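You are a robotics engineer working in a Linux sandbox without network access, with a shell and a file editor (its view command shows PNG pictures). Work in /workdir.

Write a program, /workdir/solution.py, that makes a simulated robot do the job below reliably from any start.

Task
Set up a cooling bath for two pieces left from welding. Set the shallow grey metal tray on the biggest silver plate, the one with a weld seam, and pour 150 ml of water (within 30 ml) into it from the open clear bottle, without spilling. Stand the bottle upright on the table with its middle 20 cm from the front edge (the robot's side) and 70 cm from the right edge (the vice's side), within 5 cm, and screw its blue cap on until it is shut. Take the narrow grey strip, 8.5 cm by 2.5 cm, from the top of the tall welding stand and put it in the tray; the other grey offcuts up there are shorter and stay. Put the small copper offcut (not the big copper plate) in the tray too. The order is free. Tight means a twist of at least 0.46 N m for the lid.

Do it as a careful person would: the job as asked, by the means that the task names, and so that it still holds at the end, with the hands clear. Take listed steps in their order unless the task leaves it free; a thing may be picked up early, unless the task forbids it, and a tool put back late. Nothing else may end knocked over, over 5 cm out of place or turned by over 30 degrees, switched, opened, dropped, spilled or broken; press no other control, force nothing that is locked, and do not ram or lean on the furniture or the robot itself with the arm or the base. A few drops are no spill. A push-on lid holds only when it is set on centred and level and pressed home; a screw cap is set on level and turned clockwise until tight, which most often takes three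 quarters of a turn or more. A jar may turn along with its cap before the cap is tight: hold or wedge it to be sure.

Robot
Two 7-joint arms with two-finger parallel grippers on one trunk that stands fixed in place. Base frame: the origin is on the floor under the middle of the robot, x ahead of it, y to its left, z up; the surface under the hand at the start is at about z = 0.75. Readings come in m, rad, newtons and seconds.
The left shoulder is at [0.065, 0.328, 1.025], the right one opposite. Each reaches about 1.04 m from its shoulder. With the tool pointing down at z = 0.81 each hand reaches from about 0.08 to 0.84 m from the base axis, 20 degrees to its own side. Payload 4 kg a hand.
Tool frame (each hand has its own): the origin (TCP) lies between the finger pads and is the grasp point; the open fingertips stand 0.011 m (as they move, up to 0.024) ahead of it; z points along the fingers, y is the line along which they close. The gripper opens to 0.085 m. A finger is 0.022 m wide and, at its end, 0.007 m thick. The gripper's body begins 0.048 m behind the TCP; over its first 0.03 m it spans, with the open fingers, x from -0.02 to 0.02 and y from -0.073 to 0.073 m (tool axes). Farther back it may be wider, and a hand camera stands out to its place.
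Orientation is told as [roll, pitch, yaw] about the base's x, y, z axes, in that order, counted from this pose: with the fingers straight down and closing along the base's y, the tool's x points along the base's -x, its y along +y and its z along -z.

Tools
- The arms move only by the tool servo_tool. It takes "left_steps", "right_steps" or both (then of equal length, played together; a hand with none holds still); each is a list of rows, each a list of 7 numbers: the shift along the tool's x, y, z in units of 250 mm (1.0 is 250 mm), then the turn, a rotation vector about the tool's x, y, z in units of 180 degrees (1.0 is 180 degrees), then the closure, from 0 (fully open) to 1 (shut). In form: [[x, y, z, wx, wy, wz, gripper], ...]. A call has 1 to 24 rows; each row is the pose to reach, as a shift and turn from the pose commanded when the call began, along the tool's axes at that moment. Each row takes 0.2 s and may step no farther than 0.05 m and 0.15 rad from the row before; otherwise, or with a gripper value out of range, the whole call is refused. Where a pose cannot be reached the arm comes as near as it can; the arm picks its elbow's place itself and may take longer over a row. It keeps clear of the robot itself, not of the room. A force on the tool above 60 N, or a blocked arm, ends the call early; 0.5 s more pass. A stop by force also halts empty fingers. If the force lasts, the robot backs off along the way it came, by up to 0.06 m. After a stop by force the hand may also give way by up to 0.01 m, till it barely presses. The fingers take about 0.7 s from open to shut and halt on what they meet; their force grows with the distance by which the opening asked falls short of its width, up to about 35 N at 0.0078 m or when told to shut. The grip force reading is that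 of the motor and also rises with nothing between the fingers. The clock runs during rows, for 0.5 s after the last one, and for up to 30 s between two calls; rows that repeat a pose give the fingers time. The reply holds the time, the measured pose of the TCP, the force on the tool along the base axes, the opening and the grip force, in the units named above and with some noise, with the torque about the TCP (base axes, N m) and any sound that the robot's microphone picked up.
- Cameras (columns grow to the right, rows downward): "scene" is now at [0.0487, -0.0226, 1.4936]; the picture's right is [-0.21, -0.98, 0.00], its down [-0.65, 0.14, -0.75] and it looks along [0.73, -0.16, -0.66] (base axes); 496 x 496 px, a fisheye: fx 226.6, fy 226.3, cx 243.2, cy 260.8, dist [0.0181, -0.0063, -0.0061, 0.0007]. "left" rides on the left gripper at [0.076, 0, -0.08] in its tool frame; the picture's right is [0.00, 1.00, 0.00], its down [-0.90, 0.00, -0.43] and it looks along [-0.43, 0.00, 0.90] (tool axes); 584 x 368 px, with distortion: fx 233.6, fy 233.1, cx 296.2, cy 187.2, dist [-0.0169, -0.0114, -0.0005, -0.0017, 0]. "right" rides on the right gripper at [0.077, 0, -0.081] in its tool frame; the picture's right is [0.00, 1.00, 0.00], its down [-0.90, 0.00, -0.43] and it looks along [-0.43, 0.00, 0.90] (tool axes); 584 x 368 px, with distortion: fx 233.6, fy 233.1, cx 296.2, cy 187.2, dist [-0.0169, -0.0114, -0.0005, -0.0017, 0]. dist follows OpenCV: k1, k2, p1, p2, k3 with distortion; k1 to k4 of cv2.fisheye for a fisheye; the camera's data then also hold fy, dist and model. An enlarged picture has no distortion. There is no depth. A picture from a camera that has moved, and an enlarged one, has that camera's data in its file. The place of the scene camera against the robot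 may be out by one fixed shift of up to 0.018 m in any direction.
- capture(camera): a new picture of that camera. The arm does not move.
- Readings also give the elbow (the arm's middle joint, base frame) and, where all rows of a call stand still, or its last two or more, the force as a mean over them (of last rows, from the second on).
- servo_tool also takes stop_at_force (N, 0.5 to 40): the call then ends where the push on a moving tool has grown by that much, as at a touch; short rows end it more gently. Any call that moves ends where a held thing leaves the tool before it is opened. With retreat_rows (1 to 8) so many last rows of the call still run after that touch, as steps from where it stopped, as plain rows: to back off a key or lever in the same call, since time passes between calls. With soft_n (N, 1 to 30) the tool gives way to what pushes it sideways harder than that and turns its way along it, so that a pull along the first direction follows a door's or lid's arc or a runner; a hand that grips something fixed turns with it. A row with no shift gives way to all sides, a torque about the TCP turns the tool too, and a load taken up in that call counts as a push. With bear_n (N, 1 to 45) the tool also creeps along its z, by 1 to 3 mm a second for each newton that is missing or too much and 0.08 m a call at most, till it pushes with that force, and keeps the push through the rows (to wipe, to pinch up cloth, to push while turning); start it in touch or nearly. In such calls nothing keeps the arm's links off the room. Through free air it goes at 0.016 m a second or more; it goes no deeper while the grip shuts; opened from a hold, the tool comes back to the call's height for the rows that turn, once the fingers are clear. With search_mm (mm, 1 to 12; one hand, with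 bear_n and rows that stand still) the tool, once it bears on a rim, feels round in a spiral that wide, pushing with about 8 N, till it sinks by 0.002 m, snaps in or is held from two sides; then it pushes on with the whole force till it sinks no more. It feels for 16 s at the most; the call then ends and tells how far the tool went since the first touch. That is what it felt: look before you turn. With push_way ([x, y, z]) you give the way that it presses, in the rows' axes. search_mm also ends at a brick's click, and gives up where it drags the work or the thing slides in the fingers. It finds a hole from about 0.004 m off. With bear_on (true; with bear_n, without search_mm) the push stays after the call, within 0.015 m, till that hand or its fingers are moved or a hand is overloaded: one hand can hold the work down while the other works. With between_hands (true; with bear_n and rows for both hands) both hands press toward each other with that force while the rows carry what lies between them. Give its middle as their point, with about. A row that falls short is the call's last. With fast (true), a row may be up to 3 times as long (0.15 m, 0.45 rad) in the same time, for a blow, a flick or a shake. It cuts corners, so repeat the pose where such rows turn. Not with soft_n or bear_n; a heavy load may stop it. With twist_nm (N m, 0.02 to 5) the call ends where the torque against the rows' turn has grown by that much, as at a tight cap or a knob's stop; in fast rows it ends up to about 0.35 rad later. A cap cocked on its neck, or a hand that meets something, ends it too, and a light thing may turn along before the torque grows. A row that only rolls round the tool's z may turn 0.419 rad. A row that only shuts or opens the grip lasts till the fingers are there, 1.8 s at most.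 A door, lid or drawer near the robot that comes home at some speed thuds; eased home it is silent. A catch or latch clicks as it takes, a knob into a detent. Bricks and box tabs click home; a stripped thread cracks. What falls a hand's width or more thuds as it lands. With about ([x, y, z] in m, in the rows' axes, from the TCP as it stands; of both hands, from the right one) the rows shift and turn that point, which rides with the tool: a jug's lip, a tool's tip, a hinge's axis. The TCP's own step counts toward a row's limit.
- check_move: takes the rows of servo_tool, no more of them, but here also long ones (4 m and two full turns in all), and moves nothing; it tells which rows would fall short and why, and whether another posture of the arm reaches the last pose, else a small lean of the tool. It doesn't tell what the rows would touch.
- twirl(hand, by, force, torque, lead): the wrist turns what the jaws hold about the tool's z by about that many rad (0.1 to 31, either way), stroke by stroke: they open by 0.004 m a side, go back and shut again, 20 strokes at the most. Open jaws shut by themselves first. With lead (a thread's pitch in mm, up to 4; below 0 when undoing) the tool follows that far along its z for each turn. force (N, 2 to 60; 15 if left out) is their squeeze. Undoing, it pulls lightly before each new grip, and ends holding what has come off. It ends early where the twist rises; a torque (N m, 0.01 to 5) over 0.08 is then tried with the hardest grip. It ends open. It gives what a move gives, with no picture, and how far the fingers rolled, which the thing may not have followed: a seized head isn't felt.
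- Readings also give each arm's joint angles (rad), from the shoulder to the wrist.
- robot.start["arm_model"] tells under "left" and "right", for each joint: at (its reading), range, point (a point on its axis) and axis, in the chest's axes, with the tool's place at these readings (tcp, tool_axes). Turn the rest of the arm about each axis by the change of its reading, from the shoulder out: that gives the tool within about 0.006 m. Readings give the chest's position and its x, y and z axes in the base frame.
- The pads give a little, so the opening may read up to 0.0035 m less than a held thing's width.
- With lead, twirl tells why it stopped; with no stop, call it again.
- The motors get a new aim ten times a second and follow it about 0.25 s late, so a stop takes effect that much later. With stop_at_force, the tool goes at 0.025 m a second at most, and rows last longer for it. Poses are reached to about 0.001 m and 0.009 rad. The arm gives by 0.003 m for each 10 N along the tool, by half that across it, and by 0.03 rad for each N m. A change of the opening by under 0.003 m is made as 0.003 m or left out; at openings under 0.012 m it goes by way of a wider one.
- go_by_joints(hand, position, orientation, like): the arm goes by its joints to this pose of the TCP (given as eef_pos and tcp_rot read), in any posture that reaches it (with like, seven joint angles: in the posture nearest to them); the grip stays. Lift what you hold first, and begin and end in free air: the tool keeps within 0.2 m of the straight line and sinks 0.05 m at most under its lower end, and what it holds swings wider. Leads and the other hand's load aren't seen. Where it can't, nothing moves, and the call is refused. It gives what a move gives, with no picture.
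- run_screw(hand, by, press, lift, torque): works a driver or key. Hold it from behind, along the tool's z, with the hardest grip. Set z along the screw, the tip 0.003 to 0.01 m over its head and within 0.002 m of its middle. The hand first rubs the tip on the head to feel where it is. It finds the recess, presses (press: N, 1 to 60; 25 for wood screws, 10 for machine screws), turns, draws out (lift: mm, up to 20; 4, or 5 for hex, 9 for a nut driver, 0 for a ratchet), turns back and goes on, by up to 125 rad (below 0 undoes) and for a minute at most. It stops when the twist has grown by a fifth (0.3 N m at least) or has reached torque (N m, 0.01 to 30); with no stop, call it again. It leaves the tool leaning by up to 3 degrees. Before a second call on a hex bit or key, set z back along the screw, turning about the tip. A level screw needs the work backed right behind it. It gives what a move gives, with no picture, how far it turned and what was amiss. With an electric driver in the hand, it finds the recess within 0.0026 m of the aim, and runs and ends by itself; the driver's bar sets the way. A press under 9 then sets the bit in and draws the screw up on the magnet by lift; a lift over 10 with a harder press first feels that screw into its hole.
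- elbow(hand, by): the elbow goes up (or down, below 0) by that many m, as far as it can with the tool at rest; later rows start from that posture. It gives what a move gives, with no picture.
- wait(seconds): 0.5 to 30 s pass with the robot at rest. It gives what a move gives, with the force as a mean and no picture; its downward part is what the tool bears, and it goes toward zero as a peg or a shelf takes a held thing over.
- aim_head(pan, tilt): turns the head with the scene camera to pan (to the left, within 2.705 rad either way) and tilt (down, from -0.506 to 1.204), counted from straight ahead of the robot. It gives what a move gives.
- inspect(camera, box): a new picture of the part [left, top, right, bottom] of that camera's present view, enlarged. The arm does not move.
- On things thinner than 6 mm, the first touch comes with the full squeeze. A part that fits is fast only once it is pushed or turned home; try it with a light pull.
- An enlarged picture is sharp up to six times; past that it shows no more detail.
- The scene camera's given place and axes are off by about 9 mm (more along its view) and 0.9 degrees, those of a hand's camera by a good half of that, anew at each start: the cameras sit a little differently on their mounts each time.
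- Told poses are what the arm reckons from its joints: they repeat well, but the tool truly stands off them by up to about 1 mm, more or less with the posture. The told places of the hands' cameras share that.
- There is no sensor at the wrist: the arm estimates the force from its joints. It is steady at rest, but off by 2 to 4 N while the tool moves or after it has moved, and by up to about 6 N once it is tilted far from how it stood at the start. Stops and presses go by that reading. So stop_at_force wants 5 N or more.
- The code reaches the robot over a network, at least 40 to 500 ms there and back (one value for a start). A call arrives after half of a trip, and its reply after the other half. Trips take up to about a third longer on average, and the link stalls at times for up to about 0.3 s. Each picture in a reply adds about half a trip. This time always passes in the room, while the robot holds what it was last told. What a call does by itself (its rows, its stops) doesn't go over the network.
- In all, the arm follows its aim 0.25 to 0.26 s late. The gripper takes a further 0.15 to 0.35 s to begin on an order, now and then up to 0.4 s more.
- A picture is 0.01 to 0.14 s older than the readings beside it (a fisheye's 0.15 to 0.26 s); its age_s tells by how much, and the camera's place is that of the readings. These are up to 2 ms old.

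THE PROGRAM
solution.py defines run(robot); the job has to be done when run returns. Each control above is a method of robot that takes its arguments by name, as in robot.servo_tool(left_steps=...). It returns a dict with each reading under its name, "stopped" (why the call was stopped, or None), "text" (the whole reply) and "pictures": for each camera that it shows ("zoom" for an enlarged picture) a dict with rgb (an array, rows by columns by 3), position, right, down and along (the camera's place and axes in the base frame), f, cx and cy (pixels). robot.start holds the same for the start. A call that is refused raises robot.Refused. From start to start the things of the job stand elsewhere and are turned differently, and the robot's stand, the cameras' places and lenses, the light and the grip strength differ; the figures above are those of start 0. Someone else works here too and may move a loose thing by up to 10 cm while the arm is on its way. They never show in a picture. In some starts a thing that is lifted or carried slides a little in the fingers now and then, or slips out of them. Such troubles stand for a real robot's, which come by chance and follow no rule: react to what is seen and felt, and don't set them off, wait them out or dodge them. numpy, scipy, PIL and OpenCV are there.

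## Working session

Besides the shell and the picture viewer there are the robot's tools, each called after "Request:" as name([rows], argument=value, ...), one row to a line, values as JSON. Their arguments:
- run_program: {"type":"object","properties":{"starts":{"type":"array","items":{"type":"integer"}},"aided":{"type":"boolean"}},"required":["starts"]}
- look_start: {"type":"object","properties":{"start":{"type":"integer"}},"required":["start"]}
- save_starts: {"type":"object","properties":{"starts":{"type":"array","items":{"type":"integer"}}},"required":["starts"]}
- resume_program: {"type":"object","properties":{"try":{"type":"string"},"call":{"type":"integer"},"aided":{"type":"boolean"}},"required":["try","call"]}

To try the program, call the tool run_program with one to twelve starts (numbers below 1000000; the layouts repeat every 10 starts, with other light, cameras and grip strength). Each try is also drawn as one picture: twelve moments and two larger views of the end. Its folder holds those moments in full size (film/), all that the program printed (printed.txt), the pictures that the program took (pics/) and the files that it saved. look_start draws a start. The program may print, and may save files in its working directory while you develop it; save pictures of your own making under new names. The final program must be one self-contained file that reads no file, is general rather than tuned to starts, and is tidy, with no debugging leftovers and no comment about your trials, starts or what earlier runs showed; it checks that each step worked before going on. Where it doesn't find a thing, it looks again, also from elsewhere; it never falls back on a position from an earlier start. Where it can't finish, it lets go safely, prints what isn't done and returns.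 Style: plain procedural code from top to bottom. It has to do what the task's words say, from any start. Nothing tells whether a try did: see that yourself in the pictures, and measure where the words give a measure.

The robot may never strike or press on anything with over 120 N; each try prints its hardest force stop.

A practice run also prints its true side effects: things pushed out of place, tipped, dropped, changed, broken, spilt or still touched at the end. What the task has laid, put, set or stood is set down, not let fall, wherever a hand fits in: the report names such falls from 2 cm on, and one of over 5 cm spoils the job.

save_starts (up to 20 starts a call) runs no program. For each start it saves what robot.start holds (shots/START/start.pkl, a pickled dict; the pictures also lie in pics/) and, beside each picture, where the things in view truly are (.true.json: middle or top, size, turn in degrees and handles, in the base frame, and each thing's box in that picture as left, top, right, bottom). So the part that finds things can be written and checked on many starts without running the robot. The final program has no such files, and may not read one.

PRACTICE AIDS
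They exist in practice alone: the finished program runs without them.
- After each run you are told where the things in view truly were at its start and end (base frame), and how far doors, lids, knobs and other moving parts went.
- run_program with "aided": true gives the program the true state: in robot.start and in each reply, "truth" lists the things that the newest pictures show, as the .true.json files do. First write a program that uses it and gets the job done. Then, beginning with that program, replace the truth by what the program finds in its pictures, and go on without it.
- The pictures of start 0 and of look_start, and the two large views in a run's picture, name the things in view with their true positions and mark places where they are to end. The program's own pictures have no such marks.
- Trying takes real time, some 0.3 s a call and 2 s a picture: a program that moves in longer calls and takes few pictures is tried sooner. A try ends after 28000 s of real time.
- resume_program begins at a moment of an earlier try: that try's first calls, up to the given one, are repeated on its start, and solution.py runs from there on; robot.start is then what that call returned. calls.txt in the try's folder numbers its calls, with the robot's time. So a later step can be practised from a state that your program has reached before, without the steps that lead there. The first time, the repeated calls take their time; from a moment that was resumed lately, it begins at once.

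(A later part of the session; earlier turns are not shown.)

```bash
cd /workdir && sed -n 325,522p src/e_steps.py
```

```text
        glide(hand, raised(end, 0.016), step=0.01)
        touch_down(hand, end)
    here = present_way(hand)
    yaw = world['tray'][3] + here[3] - grip[3]
    middle = here[:3] - wall_reach(wall) * heading(yaw + wall)
    shift_tray(np.r_[middle[:2], level_under('tray', middle), yaw])
    withdraw(hand, 0.02)


def move_tray():
    """Sets the tray, with what lies in it, on the welded plate."""
    locate('bottle', 'tray', 'plate')
    for _ in range(12):
        if tray_on_plate():
            return
        moved_meanwhile('bottle')
        moved_meanwhile('plate')
        move = next_tray_move()
        if move is None:
            make_room(next_tray_move)
            continue
        hand, wall, grip, end = move
        park(other_hand(hand))
        set_grip(hand, 0.025)
        travel(hand, viewpoint(grip), ignore=('tray',))
        yaw = grip[3] - world['tray'][3]
        if not look_closely(hand, 'tray'):
            continue
        grip = wall_way(world['tray'], wall, world['tray'][3] + yaw)
        glide(hand, raised(grip, 0.03))
        if glide(hand, grip, step=0.005, stop_at_force=8) or not 0.001 < set_grip(hand, 0) < 0.007:
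            withdraw(hand, 0.025)
            continue
        take_hold(hand, 'tray')
        set_tray_down(hand, wall, end)
        look_closely(hand, 'tray')
        if tray_on_plate():
            park(hand)
            moved_meanwhile('plate')
    raise RuntimeError('it could not be gripped and carried')


# ---------------------------------------------------------------- holding the bottle

def grip_height():
    """How far the bottle's foot is below the point between the left hand's pads."""
    return RING_HEIGHT - state['neck'][2]


def grip_frame():
    """The point between the left hand's pads, and the axes ahead, left and up that ride with that hand."""
    position, axes = pose('left')
    axes = axes @ tool_axes(np.array([0, 0, 0, 0, GRIP_LEAN])).T
    return position + 0.002 * axes[:, 0], axes


def held_bottle():
    """The foot and the axis of the bottle in the left hand."""
    pivot, axes = grip_frame()
    return pivot + axes @ (state['neck'] - RING_HEIGHT * UP), axes[:, 2]


def bottle_way(place, yaw):
    """The way at which the left hand, coming from the side, has the bottle upright at the place."""
    return np.r_[place[:3] + grip_height() * UP - (0.002 + state['neck'][0]) * heading(yaw), yaw, GRIP_LEAN]


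def drawn_back(way, by):
    return way - np.r_[by * heading(way[3]), 0, 0]


def side_heading(place):
    """The heading from which the left hand best gets at a bottle that stands at the place, or None."""
    best, best_merit = None, -np.inf
    for yaw in range(-145, -30, 5):
        way = np.r_[place[:3] + CAPPING_GRIP * UP, yaw, GRIP_LEAN]
        back = drawn_back(way, 0.085)
        ways = spaced([raised(back, 0.2), back, way], 0.02, 10)
        gap = clearance('left', ways, hand_balls(FULL_OPENING), ('bottle', 'arm')).min()
        merit = min(gap, 0.04) - 0.0002 * abs(yaw + 95)
        if gap > 0 and merit > best_merit:
            best, best_merit = float(yaw), merit
    return best


def watch_bottle():
    """Tells from the ring on its neck how the bottle has slid between the fingers.

    The fingers keep the bottle centred, so a ring that seems to have moved sideways
    has one end misread, and its distance is not trusted.
    """
    if not still_holds('left', 2 * BOTTLE_RADIUS):
        let_go('left', FULL_OPENING)
        raise RuntimeError('the bottle slipped out of the hand')
    pivot, axes = grip_frame()
    ring, fit = fit_round('ring', [look('left')], pivot + axes @ state['neck'], axes, (0.012, 0.004, 0.028))
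    if fit > LEAST_FIT['ring'] and not state['capped']:
        ahead, aside, up = (ring - pivot) @ axes
        state['neck aside'].append(aside if abs(aside) < 0.0025 else 0.0)
        centred = np.median(state['neck aside'])
        state['neck'] = np.array([ahead if abs(aside - centred) < 0.001 else state['neck'][0], centred, up])
    (foot, axis), balls = held_bottle(), thing_balls('bottle', np.zeros(4))
    state['load']['left'] = in_tool_frame(np.c_[foot + np.outer(balls[:, 2], axis), balls[:, 3]], *pose('left'))


def has_slid():
    """Whether the bottle has moved between the fingers since they shut on it."""
    return bool(np.any(np.abs(state['neck'] - state['neck at first']) > [0.005, 1, 0.003]))


def shut_on_bottle(yaw, height):
    """Brings the open left fingers round the standing bottle at this height and shuts them. Tells whether they hold it."""
    state['neck'] = (RING_HEIGHT - height) * UP
    if glide('left', bottle_way(world['bottle'], yaw), step=0.004) or not 0.072 < set_grip('left', 0) < 0.083:
        set_grip('left', FULL_OPENING)
        return False
    take_hold('left', 'bottle')
    if height == POURING_GRIP:
        watch_bottle()
    state['neck at first'] = state['neck']
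    return True


def close_in(way):
    """Moves the open left hand up to the bottle step by step. Tells whether the bottle stayed where it was."""
    for back, step in ((0.065, 0.02), (0.045, 0.008), (0.025, 0.004)):
        if glide('left', drawn_back(way, back), step=step) or moved_meanwhile('bottle'):
            return False
    return True


def take_bottle(height):
    """Grips the standing bottle from the side with the left hand, this high over its foot."""
    locate('bottle')
    park('right')
    let_go('left', FULL_OPENING)
    state['neck'] = (RING_HEIGHT - height) * UP
    for _ in range(8):
        turn_level()
        moved_meanwhile('bottle')
        yaw = side_heading(world['bottle'])
        if yaw is None:
            break
        travel('left', raised(drawn_back(bottle_way(world['bottle'], yaw), 0.085), 0.07))
        neck = world['bottle'][:3] + RING_HEIGHT * UP
        spot = find('bottle', [zoom('scene', neck, 0.15)], near=world['bottle'])
        if spot is None:
            spot = find('bottle', [look('left'), zoom('left', neck, 0.035)], near=world['bottle'])
        if spot is None:
            search('bottle')
        elif not note('bottle', spot):
            way = bottle_way(spot, yaw)
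            if close_in(way) and shut_on_bottle(yaw, height):
                return
            glide('left', drawn_back(way, 0.085), step=0.01)
    raise RuntimeError('the bottle could not be gripped')


def move_bottle(place, yaw):
    """Carries the upright bottle to above the place, low over the table and in short legs, watching it in the hand."""
    for _ in range(30):
        lift_elbow('left', 0.02)
        here, goal = present_way('left'), raised(bottle_way(place, yaw), CARRY_GAP)
        if goal[2] - here[2] > 0.004:
            glide('left', np.r_[here[:2], goal[2], here[3], goal[4]], step=0.006, ease=2)
        elif np.linalg.norm((here - goal)[:3]) > 0.005 or abs(here[3] - yaw) > 2:
            ways = loaded_route('left', goal, [TABLE, goal[2] + 0.035], ('bottle', 'plate'))
            glide('left', *spaced([here, *ways], 0.012, 5.0)[:12], step=0.012, turn=5.0, ease=3)
        else:
            return
        watch_bottle()
    raise RuntimeError('the bottle could not be carried')


def stand_bottle(place):
    """Stands the bottle that the left hand has at the place, and keeps hold of it."""
    yaw = side_heading(place)
    move_bottle(place, yaw)
    way = bottle_way(place, yaw)
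    if touch_down('left', way) is None and touch_down('left', raised(way, -0.015)) is None:
        raise RuntimeError('the bottle did not come to stand')
    world['bottle'] = np.r_[held_bottle()[0][:2], TABLE, 0]


def see_bottle_stand():
    """Looks from the head at the bottle that has just been let go. Tells whether it stands about where it was put."""
    spot = find('bottle', [zoom('scene', world['bottle'][:3] + RING_HEIGHT * UP, 0.15)], near=world['bottle'])
    return spot is not None and not note('bottle', spot)


def grip_anew(height):
    """Lets the bottle that the left hand has just stood settle upright, and grips it again at this height."""
    let_go('left', FULL_OPENING)
    call('wait', seconds=1.0)
    if not see_bottle_stand() or not shut_on_bottle(present_way('left')[3], height):
        leave_bottle()
        take_bottle(height)
```

```bash
cd /workdir && cat dev/vt.py dev/replay.py dev/shim.py dev/ev.sh dev/build.sh; ls runs | tail -30; sh dev/ev.sh runs/020_start10 ">> pour" 150 | cut -c1-220
```

```text
import sys, glob, time; sys.path.insert(0, '/workdir/dev')
from lg import *
import os
g = program(*['/workdir/src/' + f for f in sorted(os.listdir('/workdir/src')) if f.endswith('.py')])
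globals().update({k: v for k, v in g.items() if k not in ('load', 'show', 'run')})
TRUE = {'sample tray': 'tray', 'welded sample plate': 'plate', 'water bottle': 'bottle', 'run-off strip': 'strip', 'copper offcut': 'copper', 'lid': 'cap', 'welding table': 'table'}
def spot_of(t):
    n = TRUE[t['name']]; yaw = t['yaw'] + (90 if t['size'][1] > t['size'][0] else 0)
    if n == 'table': return np.array([t['centre'][0] - 1.493 / 2, t['centre'][1] - 1.547 / 2, 0.75, 0.0])
    return np.array([*t['centre'][:2], t['centre'][2] - t['size'][2] / 2, yaw], float)
def runs(*pats):
    return [d for p in (pats or ['*']) for d in sorted(glob.glob('/workdir/runs/' + p)) if os.path.exists(d + '/log.pkl')]
def setup(d, fresh=False):
    L = load(d); world.clear(); state['mount fix'] = {c: np.zeros(6) for c in ('left', 'right', 'scene')}
    f = d + '/fix.pkl'
    if os.path.exists(f) and not fresh: state['mount fix'], L['holes'] = pickle.load(open(f, 'rb'))
    else:
        L['holes'] = calibrate(L['views'][:13]); pickle.dump((state['mount fix'], L['holes']), open(f, 'wb'))
    world['table'] = spot_of(L['views'][0]['truth']['table'])
    state['first views'] = L['views'][:13]; state['capped'] = False
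    return L
"""Replays the logged finds with the present code: python dev/replay.py names 'run patterns' [-v]"""
import sys; sys.path.insert(0,'/workdir/dev')
from vt import *
names=sys.argv[1].split(','); verbose='-v' in sys.argv
for d in runs(*[a for a in sys.argv[2:] if a!='-v']):
    L=load(d); state['first views']=L['views'][:13]; out=[]
    for k,f in enumerate(L['finds']):
        if f['name'] not in names or (f['near'] is None and f['name'] not in ('cap','bottle') and not verbose): continue
        world.clear(); world.update(f['world']); state['mount fix']=f['fix']; state['capped']=f['capped']
        views=[L['views'][i] for i in f['views']]; n=f['name']
        middle, reach = (np.r_[on_table(0.27, 0.8), 0], (0.27, 0.52)) if f['near'] is None else (f['near'], (0.125, 0.125))
        o=sorted((find_round if n in ('cap','bottle') else find_flat)(n,views,middle,reach),key=lambda o:-o[1])
        t=views[-1]['truth'].get(n); 
        if not o: out.append('#%d%s none'%(k,n[0])); continue
        rival=max([s for p,s in o if apart(p,o[0][0])>.012],default=0)
        out.append('#%d%s/%s %.2f(%.2f) e%s'%(k,n[0],''.join(v['camera'][0] for v in views)[:3],o[0][1],rival,'%.1f'%(apart(o[0][0],spot_of(t))*1000) if t else '?'))
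    print(d.split('/')[-1],' '.join(out))


# ======== development only
import pickle, builtins, traceback, time
OUT = open('log.txt', 'w')
def print(*a): builtins.print(*a, file=OUT, flush=True)
TRUE = {'sample tray': 'tray', 'welded sample plate': 'plate', 'water bottle': 'bottle', 'run-off strip': 'strip', 'copper offcut': 'copper', 'lid': 'cap', 'welding table': 'table'}
LOG = {'truth': {}, 'views': [], 'finds': [], 'water': []}
def spot_of(t):
    n = TRUE[t['name']]; yaw = t['yaw'] + (90 if t['size'][1] > t['size'][0] else 0)
    if n == 'table': return np.array([t['centre'][0] - 1.493 / 2, t['centre'][1] - 1.547 / 2, 0.75, 0.0])
    return np.array([*t['centre'][:2], t['centre'][2] - t['size'][2] / 2, yaw], float)
def note_truth(reply):
    for t in reply.get('truth', []):
        if t['name'] in TRUE:
            n = TRUE[t['name']]; old = LOG['truth'].get(n)
            if old and (np.abs(np.array(old['centre']) - t['centre']).max() > 0.002 or abs(old['tilt'] - t['tilt']) > 1): print('   truth', state.get('now', {}).get('clock'), n, t['centre'], t['yaw'], t['tilt'])
            LOG['truth'][n] = t
_call = call
def call(tool, **a):
    r = _call(tool, **a); note_truth(r); LOG['n'] = LOG.get('n', 0) + 1
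    if 'clock' in r and tool not in ('capture', 'inspect'):
        h = a.get('hand') or ('left' if 'left_steps' in a or tool == 'wait' else 'right')
        ex = [l for l in r['text'].split('\n') if not l.startswith(('left', 'right', 'chest', 'head', 'clock', 'stopped'))]
        print(LOG['n'], r['clock'], tool[:5], h[0], len(a.get(h + '_steps', [])), np.round(present_way(h), 4).tolist()[:3], np.round(present_way(h)[3:], 1), 'w', r[h + '_grip_width'], 'Fz', r[h + '_force'][2], 'q', np.round(r[h + '_joint angles'], 1).tolist(), 'ez', r[h + '_elbow'][2], (r['stopped'] or '')[:75], ex or '')
    return r
_as_view = as_view
def as_view(camera, picture):
    v = _as_view(camera, picture); v['truth'] = dict(LOG['truth']); v['id'] = len(LOG['views']); v['call'] = LOG.get('n', 0)
    v['tool'] = {h: pose(h) for h in HANDS}; v['width'] = {h: opening(h) for h in HANDS}
    LOG['views'].append(v); return v
def traced(name, result=False):
    f = globals()[name]
    def g(*a, **k):
        print('>>', name, [x for x in a if isinstance(x, (str, int, float))])
        r = f(*a, **k)
        if result: print('<<', name, np.round(r, 4) if isinstance(r, (float, np.ndarray)) else r)
        return r
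    globals()[name] = g
for _n in ('survey', 'search', 'search_stand', 'search_table', 'fetch_piece', 'move_tray', 'set_tray_down', 'make_room', 'take_bottle', 'stand_bottle', 'grip_anew', 'pour', 'tip_bottle', 'screw_cap_on', 'place_bottle', 'leave_bottle', 'find_dropped', 'unfold', 'set_down_anywhere'):
    if _n in globals(): traced(_n)
for _n in ('lay_in_tray', 'water_level', 'locate_neck', 'fetch_cap', 'seat_cap', 'tighten_cap', 'touch_down', 'table_corner'):
    if _n in globals(): traced(_n, True)
_find = find
def find(name, views, near=None):
    t0 = time.process_time()
    LOG['finds'].append(dict(name=name, views=[v['id'] for v in views], near=None if near is None else near.copy(), world={k: v.copy() for k, v in world.items()},
                             fix={k: v.copy() for k, v in state['mount fix'].items()}, capped=state['capped'], call=LOG.get('n', 0)))
    spot = _find(name, views, near); LOG['finds'][-1]['spot'] = None if spot is None else spot.copy()
    t = LOG['truth'].get(name); err = ''
    if t and spot is not None:
        s = spot_of(t); err = 'err mm %s yaw %.1f' % (np.round((spot[:3] - s[:3]) * 1000, 1), 0 if name in ('cap', 'bottle') else wrap(spot[3] - s[3], 180))
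    print('   find#%d' % (len(LOG['finds']) - 1), name, [(v['camera'][0], v['id']) for v in views][-4:], None if spot is None else np.round(spot, 4).tolist(), err, 'cpu %.1f' % (time.process_time() - t0))
    return spot
_watch = watch_bottle
def watch_bottle():
    _watch(); foot, axis = held_bottle(); t = LOG['truth'].get('bottle')
    print('   neck', np.round(state['neck'] * 1000, 1), 'middle', np.round(foot + 0.109 * axis, 4), 'tilt %.1f' % np.degrees(np.arccos(min(axis[2], 1))), t and ('true', t['centre'], t['tilt']))
_water_line = water_line
def water_line(view, foot, axis, levels):
    r = _water_line(view, foot, axis, levels); LOG['water'].append(dict(view=view['id'], foot=foot, axis=axis, fix=state['mount fix']['left'].copy()))
    print('   line', view['id'], np.round(levels[r.argmax()], 4), np.round(r.max(), 2)); return r
_safely = let_go_safely
def let_go_safely():
    print('!! TROUBLE', traceback.format_exc()); builtins.print('TROUBLE', traceback.format_exc().strip().split('\n')[-1]); _safely()
_run = run
def run(robot):
    note_truth(robot.start)
    try: _run(robot)
    except Exception as e:
        print(traceback.format_exc()); builtins.print('CRASH', repr(e))
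    finally:
        print('END', {k: np.round(v, 4).tolist() for k, v in world.items()})
        for v in LOG['views']: v['rgb'] = cv2.imencode('.png', v['rgb'])[1]
        LOG['fix'] = state['mount fix']
        pickle.dump(LOG, open('log.pkl', 'wb'))
#!/bin/sh
# condensed log: $1 folder, $2 first line pattern, $3 lines
grep -n -A$3 -m1 "$2" $1/log.txt | sed -e 's/ q \[[^]]*\]//' -e 's/^[0-9]*[-:]//' -e 's/ ez [0-9.]*//' -e 's/stopped in row \([0-9]*\) ([a-z ]*)/STOP\1/' -e 's/the force on the tool changed.*/force/' | cut -c1-130
#!/bin/sh
cd /workdir
case "$1" in
 log) cat src/*.py dev/shim.py > solution.py;;
 final) cat src/*.py > solution.py;;
esac
python -m py_compile solution.py
018_start30
018_start31
018_start32
018_start33
018_start34
018_start35
018_start36
018_start37
018_start38
018_start39
019_start40
019_start41
019_start42
019_start43
019_start44
019_start45
019_start46
019_start47
019_start48
019_start49
020_start10
020_start11
020_start12
020_start13
020_start14
020_start15
020_start16
020_start17
020_start18
020_start19
>> pour []
>> water_level []
>> take_bottle [0.123]
102 199.3 servo l 1 [0.359, 0.3986, 1.1411] [0.2 0. ] w 0.0852 Fz 1.9  
103 202.2 servo l 11 [0.4196, -0.0205, 1.0991] [-44.2  -0.2] w 0.0852 Fz -0.4  
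104 207.4 servo l 12 [0.5008, -0.0993, 1.0811] [-44.  81.] w 0.0852 Fz 1.3  
105 209.4 servo l 7 [0.4199, -0.1201, 1.0802] [-89.6  81. ] w 0.0852 Fz 1.2  
   find#23 bottle [('s', 41)] [0.3568, -0.1879, 0.75, 0.0] err mm [0.8 0.1 0. ] yaw 0.0 cpu 0.0
107 211.1 servo l 4 [0.3635, -0.0998, 0.9426] [-95.   81.2] w 0.0852 Fz 0.7  
   find#24 bottle [('s', 42)] [0.3566, -0.1877, 0.75, 0.0] err mm [0.6 0.3 0. ] yaw 0.0 cpu 0.1
109 212.7 servo l 4 [0.3628, -0.1213, 0.8729] [-95.3  81.2] w 0.0852 Fz 0.5  
   find#25 bottle [('s', 43)] [0.3566, -0.1879, 0.75, 0.0] err mm [0.6 0.1 0. ] yaw 0.0 cpu 0.0
111 214.2 servo l 3 [0.3615, -0.1409, 0.8724] [-95.   80.5] w 0.0852 Fz 1.4  
   find#26 bottle [('s', 44)] [0.3568, -0.1879, 0.75, 0.0] err mm [0.8 0.1 0. ] yaw 0.0 cpu 0.0
113 216.2 servo l 6 [0.358, -0.1605, 0.873] [-95.2  81.1] w 0.0852 Fz 1.7  
   find#27 bottle [('s', 45)] [0.3566, -0.1879, 0.75, 0.0] err mm [0.6 0.1 0. ] yaw 0.0 cpu 0.0
115 218.4 servo l 7 [0.3575, -0.1858, 0.8734] [-95.1  81.1] w 0.0852 Fz 0.1  
116 220.1 servo l 1 [0.3568, -0.1856, 0.8734] [-94.8  81.1] w 0.0772 Fz 0.1  
   neck [ 0.8 -0.  77.4] middle [ 0.3566 -0.1884  0.8587] tilt 0.2 ('true', [0.356, -0.188, 0.859], 0)
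   truth 222.5 bottle [0.357, -0.188, 0.888] 102.0 0
118 222.5 servo l 7 [0.3577, -0.1855, 0.9021] [-94.7  81. ] w 0.0772 Fz -4.8  
   neck [ 0.8 -0.  77.7] middle [ 0.3575 -0.1882  0.8876] tilt 0.0 ('true', [0.357, -0.188, 0.888], 0)
   truth 225.3 bottle [0.387, -0.253, 0.887] 112.0 1
120 225.3 servo l 9 [0.3878, -0.2499, 0.901] [-85.3  81. ] w 0.0772 Fz -3.4  
   neck [ 0.8 -0.  77.7] middle [ 0.388  -0.2527  0.8865] tilt 0.3 ('true', [0.388, -0.253, 0.887], 1)
>> tip_bottle [0, 2.5]
123 227.1 servo l 3 [0.3878, -0.2497, 0.9013] [-84.7  80.9] w 0.0772 Fz -3.5  
124 229.7 wait l 0 [0.388, -0.2497, 0.9014] [-84.7  80.9] w 0.0772 Fz -3.5  
   neck [ 1.  -0.1 77.4] middle [ 0.3882 -0.2527  0.8866] tilt 0.2 ('true', [0.388, -0.252, 0.887], 0)
   line 51 0.0784 0.73
>> tip_bottle [15, 2.5]
   truth 232.7 bottle [0.395, -0.251, 0.892] 110.0 15
127 232.7 servo l 9 [0.3993, -0.2487, 0.9082] [-85.4  81.2] w 0.0768 Fz -2.8  
128 235.3 wait l 0 [0.3991, -0.2488, 0.908] [-85.2  81.2] w 0.0768 Fz -2.8  
   neck [-2.5 -0.2 74.4] middle [ 0.3943 -0.2488  0.8909] tilt 14.8 ('true', [0.395, -0.251, 0.891], 15)
   line 53 0.0832 0.67
>> tip_bottle [30, 2.5]
   truth 238.5 bottle [0.404, -0.252, 0.893] 109.0 30
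131 238.5 servo l 10 [0.4125, -0.2502, 0.9076] [-84.8  80.5] w 0.0768 Fz -2.2  
132 241.1 wait l 0 [0.4124, -0.2503, 0.9078] [-84.7  80.5] w 0.0768 Fz -2.3  
   neck [-2.7 -0.2 74.7] middle [ 0.4033 -0.2502  0.8928] tilt 30.2 ('true', [0.404, -0.252, 0.893], 30)
   line 55 0.084 0.7
<< water_level 0.0812
>> tip_bottle [60, 3.0]
   truth 244.7 bottle [0.417, -0.253, 0.866] 104.0 60
135 244.7 servo l 12 [0.4314, -0.2501, 0.875] [-85.3  81.2] w 0.0768 Fz -2.6  
   neck [-2.5 -0.3 74.9] middle [ 0.4164 -0.2509  0.8665] tilt 59.8 ('true', [0.417, -0.253, 0.867], 60)
>> tip_bottle [np.float64(89.6803806035622), 0.6]
   truth 250.4 bottle [0.415, -0.252, 0.856] 101.0 74
137 250.4 servo l 24 [0.4311, -0.2489, 0.8605] [-85.9  82.2] w 0.0768 Fz -2.8  
   truth 255.8 bottle [0.414, -0.252, 0.859] 97.0 88
138 255.8 servo l 24 [0.431, -0.2489, 0.8601] [-85.5  81.7] w 0.0768 Fz -2.5  
   truth 257.2 bottle [0.414, -0.252, 0.86] 96.0 90
139 257.2 servo l 4 [0.4311, -0.249, 0.8604] [-141.6  137.8] w 0.0768 Fz -1.5  
140 264.8 wait l 0 [0.431, -0.249, 0.8604] [-183.8  180. ] w 0.0768 Fz -0.9  
>> tip_bottle [0, 3.0]
   truth 270.2 bottle [0.4, -0.253, 0.894] 110.0 23
141 270.2 servo l 24 [0.4072, -0.2512, 0.9099] [-84.7  80.8] w 0.0768 Fz -2.7  
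   truth 272.6 bottle [0.391, -0.254, 0.887] 110.0 1
142 272.6 servo l 9 [0.3907, -0.252, 0.9044] [-84.9  80.8] w 0.0768 Fz -2.6  
>> water_level []
>> tip_bottle [0, 2.5]
144 274.1 servo l 3 [0.3909, -0.2531, 0.9038] [-84.9  81.3] w 0.0768 Fz -2.2  
145 276.7 wait l 0 [0.3909, -0.2531, 0.9039] [-84.9  81.3] w 0.0768 Fz -2.3  
   neck [-3.2 -0.3 74.7] middle [ 0.3905 -0.252   0.8864] tilt 0.3 ('true', [0.391, -0.255, 0.887], 2)
   line 59 0.0628 0.71
>> tip_bottle [15, 2.5]
   truth 279.4 bottle [0.398, -0.255, 0.895] 110.0 15
148 279.4 servo l 8 [0.4019, -0.2527, 0.9112] [-85.   80.9] w 0.0768 Fz -1.4  
149 282.1 wait l 0 [0.4018, -0.2527, 0.9108] [-84.8  80.9] w 0.0768 Fz -1.2  
   neck [-3.  -0.3 74.7] middle [ 0.397  -0.2521  0.894 ] tilt 14.9 ('true', [0.398, -0.255, 0.894], 15)
   line 61 0.0624 0.69
>> tip_bottle [30, 2.5]
   truth 285.0 bottle [0.404, -0.253, 0.892] 109.0 30
152 285.0 servo l 9 [0.413, -0.2508, 0.9073] [-85.3  81.2] w 0.0768 Fz -1.6  
153 287.6 wait l 0 [0.4127, -0.2508, 0.9075] [-85.4  81.2] w 0.0768 Fz -1.4  
   neck [-2.7 -0.3 75. ] middle [ 0.4038 -0.2508  0.8927] tilt 29.9 ('true', [0.404, -0.253, 0.893], 30)
   line 63 0.0636 0.65
<< water_level 0.0628
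>> tip_bottle [60, 3.0]
   truth 291.4 bottle [0.416, -0.252, 0.867] 104.0 60
156 291.4 servo l 13 [0.4308, -0.2497, 0.8761] [-84.7  80.5] w 0.0768 Fz -2.5  
   neck [-3.  -0.3 75.2] middle [ 0.4159 -0.2499  0.8678] tilt 59.9 ('true', [0.416, -0.252, 0.867], 60)
>> tip_bottle [np.float64(91.90103014304262), 0.6]
   truth 297.2 bottle [0.414, -0.253, 0.854] 101.0 74
158 297.2 servo l 24 [0.4306, -0.25, 0.8592] [-86.   82.2] w 0.0768 Fz -0.3  
   truth 302.6 bottle [0.414, -0.252, 0.859] 97.0 88
159 302.6 servo l 24 [0.4307, -0.2494, 0.8593] [-83.  79.] w 0.0768 Fz -2.2  
   truth 304.8 bottle [0.414, -0.252, 0.86] 96.0 92
160 304.8 servo l 8 [0.4312, -0.2494, 0.86] [ 101.5 -105.6] w 0.0768 Fz -2.7  
161 312.4 wait l 0 [0.431, -0.2495, 0.86] [ 101.5 -105.6] w 0.0768 Fz -2.2  
>> tip_bottle [0, 3.0]
   truth 317.8 bottle [0.398, -0.254, 0.888] 110.0 24
162 317.8 servo l 24 [0.4074, -0.2519, 0.9087] [-84.6  80.8] w 0.0768 Fz -1.0  
   truth 320.2 bottle [0.39, -0.255, 0.881] 110.0 3
163 320.2 servo l 9 [0.3903, -0.2536, 0.9033] [-84.7  80.9] w 0.0768 Fz -2.0  
>> water_level []
>> tip_bottle [0, 2.5]
165 321.8 servo l 3 [0.3908, -0.2528, 0.9041] [-85.1  80.9] w 0.0768 Fz -2.0  
166 324.4 wait l 0 [0.3908, -0.2528, 0.9046] [-85.2  80.8] w 0.0768 Fz -2.1  
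   neck [-7.  -0.3 69.5] middle [ 0.3903 -0.2477  0.8819] tilt 0.6 ('true', [0.391, -0.254, 0.882], 3)
   line 67 0.0608 0.68
>> tip_bottle [15, 2.5]
   truth 327.7 bottle [0.402, -0.257, 0.893] 110.0 15
169 327.7 servo l 11 [0.4073, -0.2557, 0.9149] [-85.  81.] w 0.0768 Fz -2.3  
170 330.3 wait l 0 [0.4072, -0.2559, 0.9156] [-85.  81.] w 0.0768 Fz -2.1  
   neck [-6.7 -0.3 69.7] middle [ 0.4007 -0.2517  0.8939] tilt 15.2 ('true', [0.402, -0.257, 0.894], 15)
   line 69 0.0604 0.65
>> tip_bottle [30, 2.5]
   truth 333.2 bottle [0.408, -0.257, 0.893] 109.0 30
173 333.2 servo l 8 [0.4186, -0.2546, 0.9122] [-85.   81.1] w 0.0768 Fz -2.6  
174 335.8 wait l 0 [0.4186, -0.2547, 0.9117] [-85.  81.] w 0.0768 Fz -2.5  
   neck [-7.  -0.3 70. ] middle [ 0.4069 -0.2507  0.8925] tilt 29.9 ('true', [0.408, -0.257, 0.892], 30)
   line 71 0.0576 0.58
>> tip_bottle [0, 3.0]
   truth 339.3 bottle [0.396, -0.258, 0.887] 110.0 4
177 339.3 servo l 12 [0.3956, -0.2566, 0.9095] [-84.9  81.3] w 0.0768 Fz -1.4  
>> stand_bottle []
   truth 341.2 bottle [0.396, -0.247, 0.887] 100.0 3
178 341.2 servo l 6 [0.3959, -0.246, 0.9091] [-94.9  80.9] w 0.0768 Fz -3.4  
   neck [-6.7 -0.3 69.7] middle [ 0.396  -0.2412  0.8866] tilt 0.1 ('true', [0.396, -0.247, 0.887], 3)
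>> touch_down ['left']
   truth 345.4 bottle [0.396, -0.248, 0.86] 100.0 3
180 345.4 servo l 22 [0.3959, -0.2471, 0.8829] [-94.9  80.9] w 0.0768 Fz 1.2 STOP16: force
<< touch_down 0.0014
>> grip_anew [0.123]
   truth 346.6 bottle [0.395, -0.254, 0.859] 99.0 0
181 346.6 servo l 1 [0.3959, -0.2464, 0.8828] [-95.4  80.8] w 0.0852 Fz 0.3  
182 348.3 wait l 0 [0.3958, -0.2464, 0.8828] [-95.4  80.8] w 0.0852 Fz 0.2  
   find#28 bottle [('s', 73)] [0.3953, -0.2534, 0.75, 0.0] err mm [0.3 0.6 0. ] yaw 0.0 cpu 0.0
184 349.7 servo l 3 [0.3952, -0.2516, 0.873] [-95.4  80.9] w 0.0852 Fz -0.8  
185 351.4 servo l 1 [0.3953, -0.2517, 0.8734] [-95.4  81. ] w 0.0768 Fz -0.7  
   neck [ 0.3 -0.3 78. ] middle [ 0.3948 -0.2539  0.8592] tilt 0.0 ('true', [0.395, -0.254, 0.859], 0)
   truth 353.8 bottle [0.396, -0.254, 0.887] 99.0 0
187 353.8 servo l 7 [0.3959, -0.2517, 0.9011] [-95.4  80.9] w 0.0768 Fz -3.3  
   neck [ 0.3 -0.3 78. ] middle [ 0.3954 -0.2539  0.8868] tilt 0.1 ('true', [0.396, -0.254, 0.887], 0)
   truth 356.0 bottle [0.387, -0.253, 0.887] 110.0 0
189 356.0 servo l 6 [0.3871, -0.2503, 0.9008] [-84.6  81.1] w 0.0768 Fz -1.7  
   neck [ 0.8 -0.3 77.7] middle [ 0.3872 -0.2531  0.8863] tilt 0.2 ('true', [0.387, -0.253, 0.887], 0)
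>> tip_bottle [0, 2.5]
   truth 357.7 bottle [0.389, -0.251, 0.888] 109.0 0
192 357.7 servo l 3 [0.3885, -0.2492, 0.902] [-85.1  81. ] w 0.0768 Fz -1.5  
193 360.4 wait l 0 [0.3877, -0.2502, 0.9015] [-85.  81.] w 0.0768 Fz -1.5  
   neck [ 0.5 -0.3 77.7] middle [ 0.3876 -0.2527  0.887 ] tilt 0.3 ('true', [0.388, -0.252, 0.887], 0)
   line 79 0.0436 0.71
>> tip_bottle [15, 2.5]
   truth 363.2 bottle [0.395, -0.251, 0.894] 109.0 15
196 363.2 servo l 8 [0.3986, -0.2488, 0.9078] [-85.1  81. ] w 0.0768 Fz -1.1  
197 365.8 wait l 0 [0.3985, -0.2488, 0.9077] [-85.1  81. ] w 0.0768 Fz -1.0  
   neck [ 0.8 -0.3 77.7] middle [ 0.3948 -0.2519  0.8938] tilt 15.0 ('true', [0.395, -0.251, 0.894], 15)
   line 81 0.0444 0.69
```

```bash
cd /workdir && cat dev/slides.py; for d in runs/019_* runs/020_*; do echo "== $d"; grep -E "^   neck|>> grip_anew|>> take_bottle|<< water_level|^   line" $d/log.txt | awk '/neck/{gsub(/[\[\]]/,""); printf "(%s %s) ", $2, $4} />>/{printf "\n  G: "} /line/{printf "L%s ", $3} /water_level/{printf "=>%s\n     ", $3}'; echo; done 2>&1 | cut -c1-200 | head -150
```

```text
import sys,re,glob,numpy as np
sys.path.insert(0,'/workdir/dev')
from lg import program
g=program('/workdir/src/a_head.py','/workdir/src/b_motion.py')
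def slides(d):
    f=d+'/log.txt'
    import os
    if not os.path.exists(f): f=d+'/printed.txt'
    pend=[]; last={}; out=[]
    for l in open(f):
        m=re.match(r'\s+truth (\S+) (\w+) \[(.*)\] (\S+) (\S+)',l)
        if m: pend.append((m[2],np.array(eval(m[3])),float(m[4]),float(m[5]))); continue
        m=re.match(r'(\d+) (\S+) (\w+) ([lr]) (\d+) \[(.*?)\] \[(.*?)\] w (\S+)',l)
        if not m: continue
        p=np.array(eval(m[6])); yl=[float(x) for x in m[7].split()]; w=float(m[8]); R=g['tool_axes'](np.r_[p,yl])
        for n,c,yaw,tilt in pend:
            want={'strip':.026,'copper':.026,'cap':.037,'tray':.003,'bottle':.078}.get(n,9)
            if abs(w-want)<.0025 and np.linalg.norm(c-p)<.09:
                if n=='bottle' and tilt>12: continue
                o=np.r_[(c-p)@R*1000,tilt]
                if n not in last or np.abs(o-last[n]).max()>2.6: out.append('%s %s%s'%(m[1],n if n not in last else '->',np.round(o).astype(int).tolist())); last[n]=o
            elif w<.001 and n in last: out.append('%s %s LOST'%(m[1],n)); last.pop(n)
            elif n not in last or np.linalg.norm(c-p)>.15: out.append('%s %s FREE %s'%(m[1],n,c.tolist())) if w>.01 and np.linalg.norm(c-p)>.1 else None
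        pend=[]
    return out
for d in sys.argv[1:]: print(d[5:],' '.join(slides(d)).replace(', ',','))
== runs/019_start40

  G: (-5. 82.4) (-5.3 82.4) (-5.5 82.7) (-5. 82.5) L0.0996 (-5. 82.4) L0.0996 (-4.8 82.4) L0.1004 =>0.1
     (-5.5 82.9) (-4.8 82.2) L0.082 (-4.8 82.4) L0.0824 (-5. 82.7) L0.0832 =>0.0824
     (-4.8 83.2) (-5.3 82.2) L0.0668 (-5. 82.7) L0.0672 (-5.3 82.9) L0.0684 =>0.0676
     (-4.8 82.7) 
  G: 
== runs/019_start41

  G: (-3. 82.7) (-2.8 82.4) (-3.5 82.7) (-3.2 82.5) (-3.2 82.5) L0.0916 (-3. 82.5) L0.0916 (-3. 82.5) L0.0928 =>0.0924
     (-3.2 82.2) (-3. 83.) L0.0684 (-3.2 82.7) L0.0696 (-3. 82.5) L0.07 =>0.0696
     (-3. 82.5) (-7.7 82.2) L0.0632 (-7.5 81.7) L0.0644 (-7.2 82.2) L0.0648 =>0.064
     (-7.7 81.7) 
  G: 
== runs/019_start42

  G: (-11. 84.5) (-10.5 84.2) (-10.5 84.) (-10.5 83.7) (-0.8 83.7) L0.1088 (-0.8 84.) L0.1096 (0. 84.2) L0.1092 (-0.7 84.) 
  G: (-1.7 83.4) (-3.2 66.9) (-3. 66.2) (-3. 67.2) (-3. 66.7) L0.1096 (-3.2 66.9) L0.11 (-3.5 67.4) L0.1104 (-3. 67.) 
  G: (-1.5 83.5) (-1.3 83.7) (-1.5 83.7) (-1.3 83.5) L0.1092 (-1.8 83.7) L0.1096 (-1.5 84.) L0.1104 =>0.11
     (-1.5 84.) (-1.8 84.) 
  G: (-1.3 83.7) (-1.8 83.5) (-1.5 83.5) (-1.5 84.) L0.1088 (-1.2 83.7) L0.1092 (-1. 84.) L0.11 =>0.1096
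     (-1. 83.7) (-1.5 83.7) L0.0888 (-0.8 83.7) L0.0888 (-1.3 84.) L0.09 =>0.0896
     (-1.3 83.7) (-1. 83.2) L0.078 (-4.8 79.7) L0.0824 (-4.8 79.9) L0.0832 (-4.5 79.4) 
  G: (-1.5 83.) (-1.3 82.7) (-1.3 82.5) (-1.5 82.7) L0.0784 (-1.3 83.) L0.0792 (-1. 83.2) L0.0804 =>0.0796
     (-1. 82.9) 
  G: 
== runs/019_start43

  G: (-2.5 82.9) (-2. 82.5) (-3.2 83.) (-2.5 83.) L0.0832 (-2.8 82.7) L0.0832 (-2.8 82.5) L0.0836 =>0.0836
     (-2.8 82.2) (-1.3 82.7) 
  G: (-3.3 81.7) (-2.8 82.2) (-3.3 81.9) (-3.5 81.9) L0.06 (-3. 81.9) L0.0588 (-3. 81.7) L0.0596 =>0.0596
     (-3.2 81.4) (-3.2 81.9) L0.05 (-3. 81.9) L0.05 (-3. 81.7) L0.0496 =>0.05
     (-3. 81.9) 
  G: 
== runs/019_start44

  G: (-2.2 82.5) (-2.2 82.2) (-2.5 82.7) (-2.5 82.7) (-2.7 82.7) (-2.3 82.2) L0.0992 (-2.3 82.2) L0.0988 (-2.5 81.9) L0.0988 =>0.0992
     (-2.5 81.9) (-2.3 82.2) L0.0792 (-2.3 81.9) L0.0788 (-2.8 82.2) L0.0792 =>0.0792
     (-2.3 81.9) (-2.3 82.5) L0.0668 (-2.5 82.2) L0.0664 (-2.5 82.2) L0.0668 =>0.0668
     (-2. 82.5) 
  G: 
== runs/019_start45

  G: (-1.2 82.7) (-1.2 82.7) (-1.5 82.7) (-1.5 82.7) L0.0788 (-1.5 82.9) L0.0788 (-1. 82.9) L0.0792 =>0.0792
     (-0.5 83.2) (-1.5 83.) L0.058 (-1. 83.) L0.0588 (-0.7 83.2) L0.0592 =>0.0584
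     (-0.5 83.) (-1.5 82.7) L0.0476 (-1.5 83.) L0.0484 (-0.7 83.2) L0.0476 =>0.0476
     (-1.5 83.) 
  G: 
== runs/019_start46

  G: (-1.3 83.7) (-1.3 83.9) (-1.2 83.9) (-1.2 83.5) (-1.2 83.7) L0.0956 (-1. 84.2) L0.096 (-0.7 84.4) L0.0964 =>0.096
     (-0.2 84.7) (-1.5 84.2) L0.0748 (-1.2 84.2) L0.0752 (-0.2 84.2) L0.0752 =>0.0752
     (-0.2 84.7) (-1.2 84.) L0.0624 (-0.7 84.5) L0.0628 (-0.5 84.5) L0.0628 =>0.0624
     (-1.2 84.2) 
  G: 
== runs/019_start47

  G: (0. 83.2) (0. 83.2) (0. 83.2) (0. 83.2) (0. 83.2) L0.098 (0. 83.2) L0.0984 (0. 83.2) L0.1 =>0.0988
     (0. 83.2) (0. 83.2) L0.0756 (0. 83.2) L0.0768 (0. 83.2) L0.078 =>0.0772
     (0. 83.2) (0. 83.2) L0.0636 (0. 83.2) L0.0656 (0. 83.2) L0.066 =>0.0652
     (0. 83.2) 
  G: 
== runs/019_start48

  G: (-3. 84.2) (-10. 84.5) (-2.5 84.2) (-2.5 84.2) (-2.5 83.9) L0.104 (-2. 84.2) L0.1044 (-2. 84.4) L0.1056 =>0.1048
     (-2. 84.2) (-2.5 84.) L0.0836 (-2. 84.4) L0.0836 (-2.3 84.2) L0.084 =>0.084
     (-2. 84.2) (-2.3 84.2) L0.0724 (-1.8 83.9) L0.072 (-1.8 84.2) L0.0724 =>0.0724
     (-3.3 84.2) 
  G: 
== runs/019_start49

  G: (-1.5 82.9) (-1.3 83.) (-0.5 83.4) (-1.5 83.9) (-1.5 83.9) L0.094 (-1.5 83.9) L0.0944 (-1.5 83.9) L0.0952 =>0.0944
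     (-1.5 82.9) (-1.3 83.2) L0.0712 (-1.3 82.9) L0.0716 (-1. 82.9) L0.072 =>0.072
     (-1. 82.7) (-1. 82.7) L0.062 (-2.3 83.) L0.0636 (-2.3 83.) L0.064 =>0.0632
     (-2. 83.) 
  G: 
== runs/020_start10

  G: (0.8 77.4) (0.8 77.7) (0.8 77.7) (1. 77.4) L0.0784 (-2.5 74.4) L0.0832 (-2.7 74.7) L0.084 =>0.0812
     (-2.5 74.9) (-3.2 74.7) L0.0628 (-3. 74.7) L0.0624 (-2.7 75.) L0.0636 =>0.0628
     (-3. 75.2) (-7. 69.5) L0.0608 (-6.7 69.7) L0.0604 (-7. 70.) L0.0576 (-6.7 69.7) 
  G: (0.3 78.) (0.3 78.) (0.8 77.7) (0.5 77.7) L0.0436 (0.8 77.7) L0.0444 (0.8 78.) L0.0432 =>0.044
     (0. 78.) 
  G: 
== runs/020_start11

  G: (-0.5 78.) (-0.7 78.) (-0.5 78.) (-1. 78.5) (-0.7 78.5) L0.0968 (-0.2 78.5) L0.0976 (-0.5 78.5) L0.098 =>0.0976
     (0.8 78.7) (-0.2 78.2) L0.0748 (-0.2 78.2) L0.0756 (-0.5 78.5) L0.0772 =>0.0756
     (0. 78.5) (-0.2 78.2) L0.064 (-1. 78.5) L0.0648 (-0.3 78.5) L0.0668 =>0.0652
     (-0.5 78.) 
  G: 
== runs/020_start12

  G: (-0.7 79.) (-1. 79.) (-1.3 79.2) (-0.8 78.7) (-0.8 79.) L0.0928 (-1.3 79.2) L0.0936 (-1. 79.2) L0.0932 =>0.0932
     (-0.8 79.2) (-2.3 78.4) L0.0704 (-3.3 78.9) L0.0712 (-3. 78.9) L0.0712 =>0.0708
     (-3. 79.4) (-2.8 78.7) L0.0644 (-3. 78.9) L0.0644 (-2.8 79.2) L0.064 =>0.0644
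     (-2.8 78.4) 
  G: 
== runs/020_start13

  G: (0. 78.2) (0.8 77.7) (1.2 78.) (1.5 77.7) L0.108 (1.5 77.9) L0.1076 (1.3 77.9) L0.1072 =>0.1076
     (1.5 77.7) (1.3 77.9) L0.09 (1. 77.9) L0.0892 (1.5 77.7) L0.0888 =>0.0896
     (1.8 77.4) (1.5 77.9) L0.0748 (0.8 77.9) L0.0752 (1.3 77.9) L0.0744 =>0.0748
     (0.8 77.9) 
  G: 
== runs/020_start14

  G: (-1. 77.7) (-1. 77.) (-1.2 77.) (-0.7 77.7) (-0.5 76.7) (-0.7 77.) L0.086 (-0.2 77.2) L0.0872 (-0.5 77.7) L0.0884 =>0.0872
     (-0.2 77.4) (-5.7 73.4) L0.0716 (-6. 73.7) L0.0728 (-6. 73.9) L0.0744 (-5.7 73.4) 
  G: (-1.5 76.4) (-1.8 76.7) (-2. 77.2) (-5.8 69.9) L0.0736 (-6.5 69.9) L0.0756 (-6. 70.2) L0.0768 (-6. 70.) 
  G: (-0.7 76.2) (-1. 76.5) (-0.7 76.5) (-0.5 76.2) L0.0664 (-0.8 77.) L0.0672 (0. 76.7) L0.0676 =>0.0668
     (-0.2 77.) (-0.5 76.2) L0.0512 (-0.5 76.5) L0.0528 (-0. 76.7) L0.0536 =>0.0524
     (-4. 74.5) 
  G: 
== runs/020_start15

  G: (-0.3 77.2) (-0.3 77.2) (-0. 77.2) (-0.3 77.2) L0.0848 (-0. 76.9) L0.0852 (-0.3 76.9) L0.0856 =>0.0852
     (0.2 76.7) (0.2 77.2) L0.0648 (0.2 76.9) L0.066 (-0.5 77.2) L0.0664 =>0.066
     (0.7 76.4) (-2. 76.9) L0.056 (-1.5 76.4) L0.056 (-2. 76.4) L0.0564 =>0.056
     (-2. 76.7) 
  G: 
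== runs/020_start16

  G: (-0.5 77.9) (-1. 78.2) (-1.2 77.9) (-1. 78.) (-0.7 78.2) L0.1072 (-0.2 78.5) L0.1076 (-0. 78.2) L0.108 =>0.108
     (0.2 78.2) (-1. 78.2) L0.0896 (-0.5 78.5) L0.0892 (0.2 78.7) L0.09 =>0.0896
     (-0. 78.7) (-0.8 78.5) L0.0748 (-0.5 78.5) L0.0756 (0.2 78.5) L0.0756 =>0.0756
     (0.2 78.7) 
  G: 
== runs/020_start17

  G: (0. 79.2) (0. 79.2) (0. 79.4) (0. 79.2) (0. 79.4) L0.076 (0. 79.2) L0.0776 (0. 78.9) L0.0792 =>0.0776
     (0. 78.9) (0. 79.7) L0.0552 (0. 78.9) L0.0572 (0. 78.9) L0.0588 =>0.0572
     (0. 79.2) (0. 79.2) L0.044 (0. 79.4) L0.0456 (0. 79.2) L0.0448 =>0.0448
     (0. 79.4) 
  G: 
== runs/020_start18

  G: (0.7 77.) (0.5 77.2) (-0. 77.7) (0.5 77.5) (0.5 77.2) L0.0868 (-0.2 77.5) L0.0868 (0.5 77.) L0.0864 =>0.0868
     (0. 76.7) (0.3 77.5) L0.0668 (-0.2 77.5) L0.0672 (-0.3 77.2) L0.0664 =>0.0668
     (0.2 77.) (-0.3 77.5) L0.0544 (-0.5 77.5) L0.0544 (-0. 77.5) L0.0528 =>0.0536
     (-0.3 77.) 
  G: 
== runs/020_start19

  G: (-0.7 77.9) (-0.5 78.2) (-4.2 73.9) (-4. 74.2) (-4.5 74.2) (-3.5 74.2) 
  G: (-1.8 78.7) (-1.5 78.4) (-2.3 78.7) (-2.3 78.7) L0.0792 (-2. 78.7) L0.0792 (-2.3 78.4) L0.0792 =>0.0792
     (-1.8 77.4) (-2. 78.7) L0.0536 (-2. 78.5) L0.0548 (-2.3 78.4) L0.054 =>0.0544
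     (-2.3 78.2) (-2. 78.7) L0.0492 (-2.3 78.7) L0.0492 (-2.3 78.7) L0.048 =>0.0492
     (-1.3 78.7) 
  G: 
```

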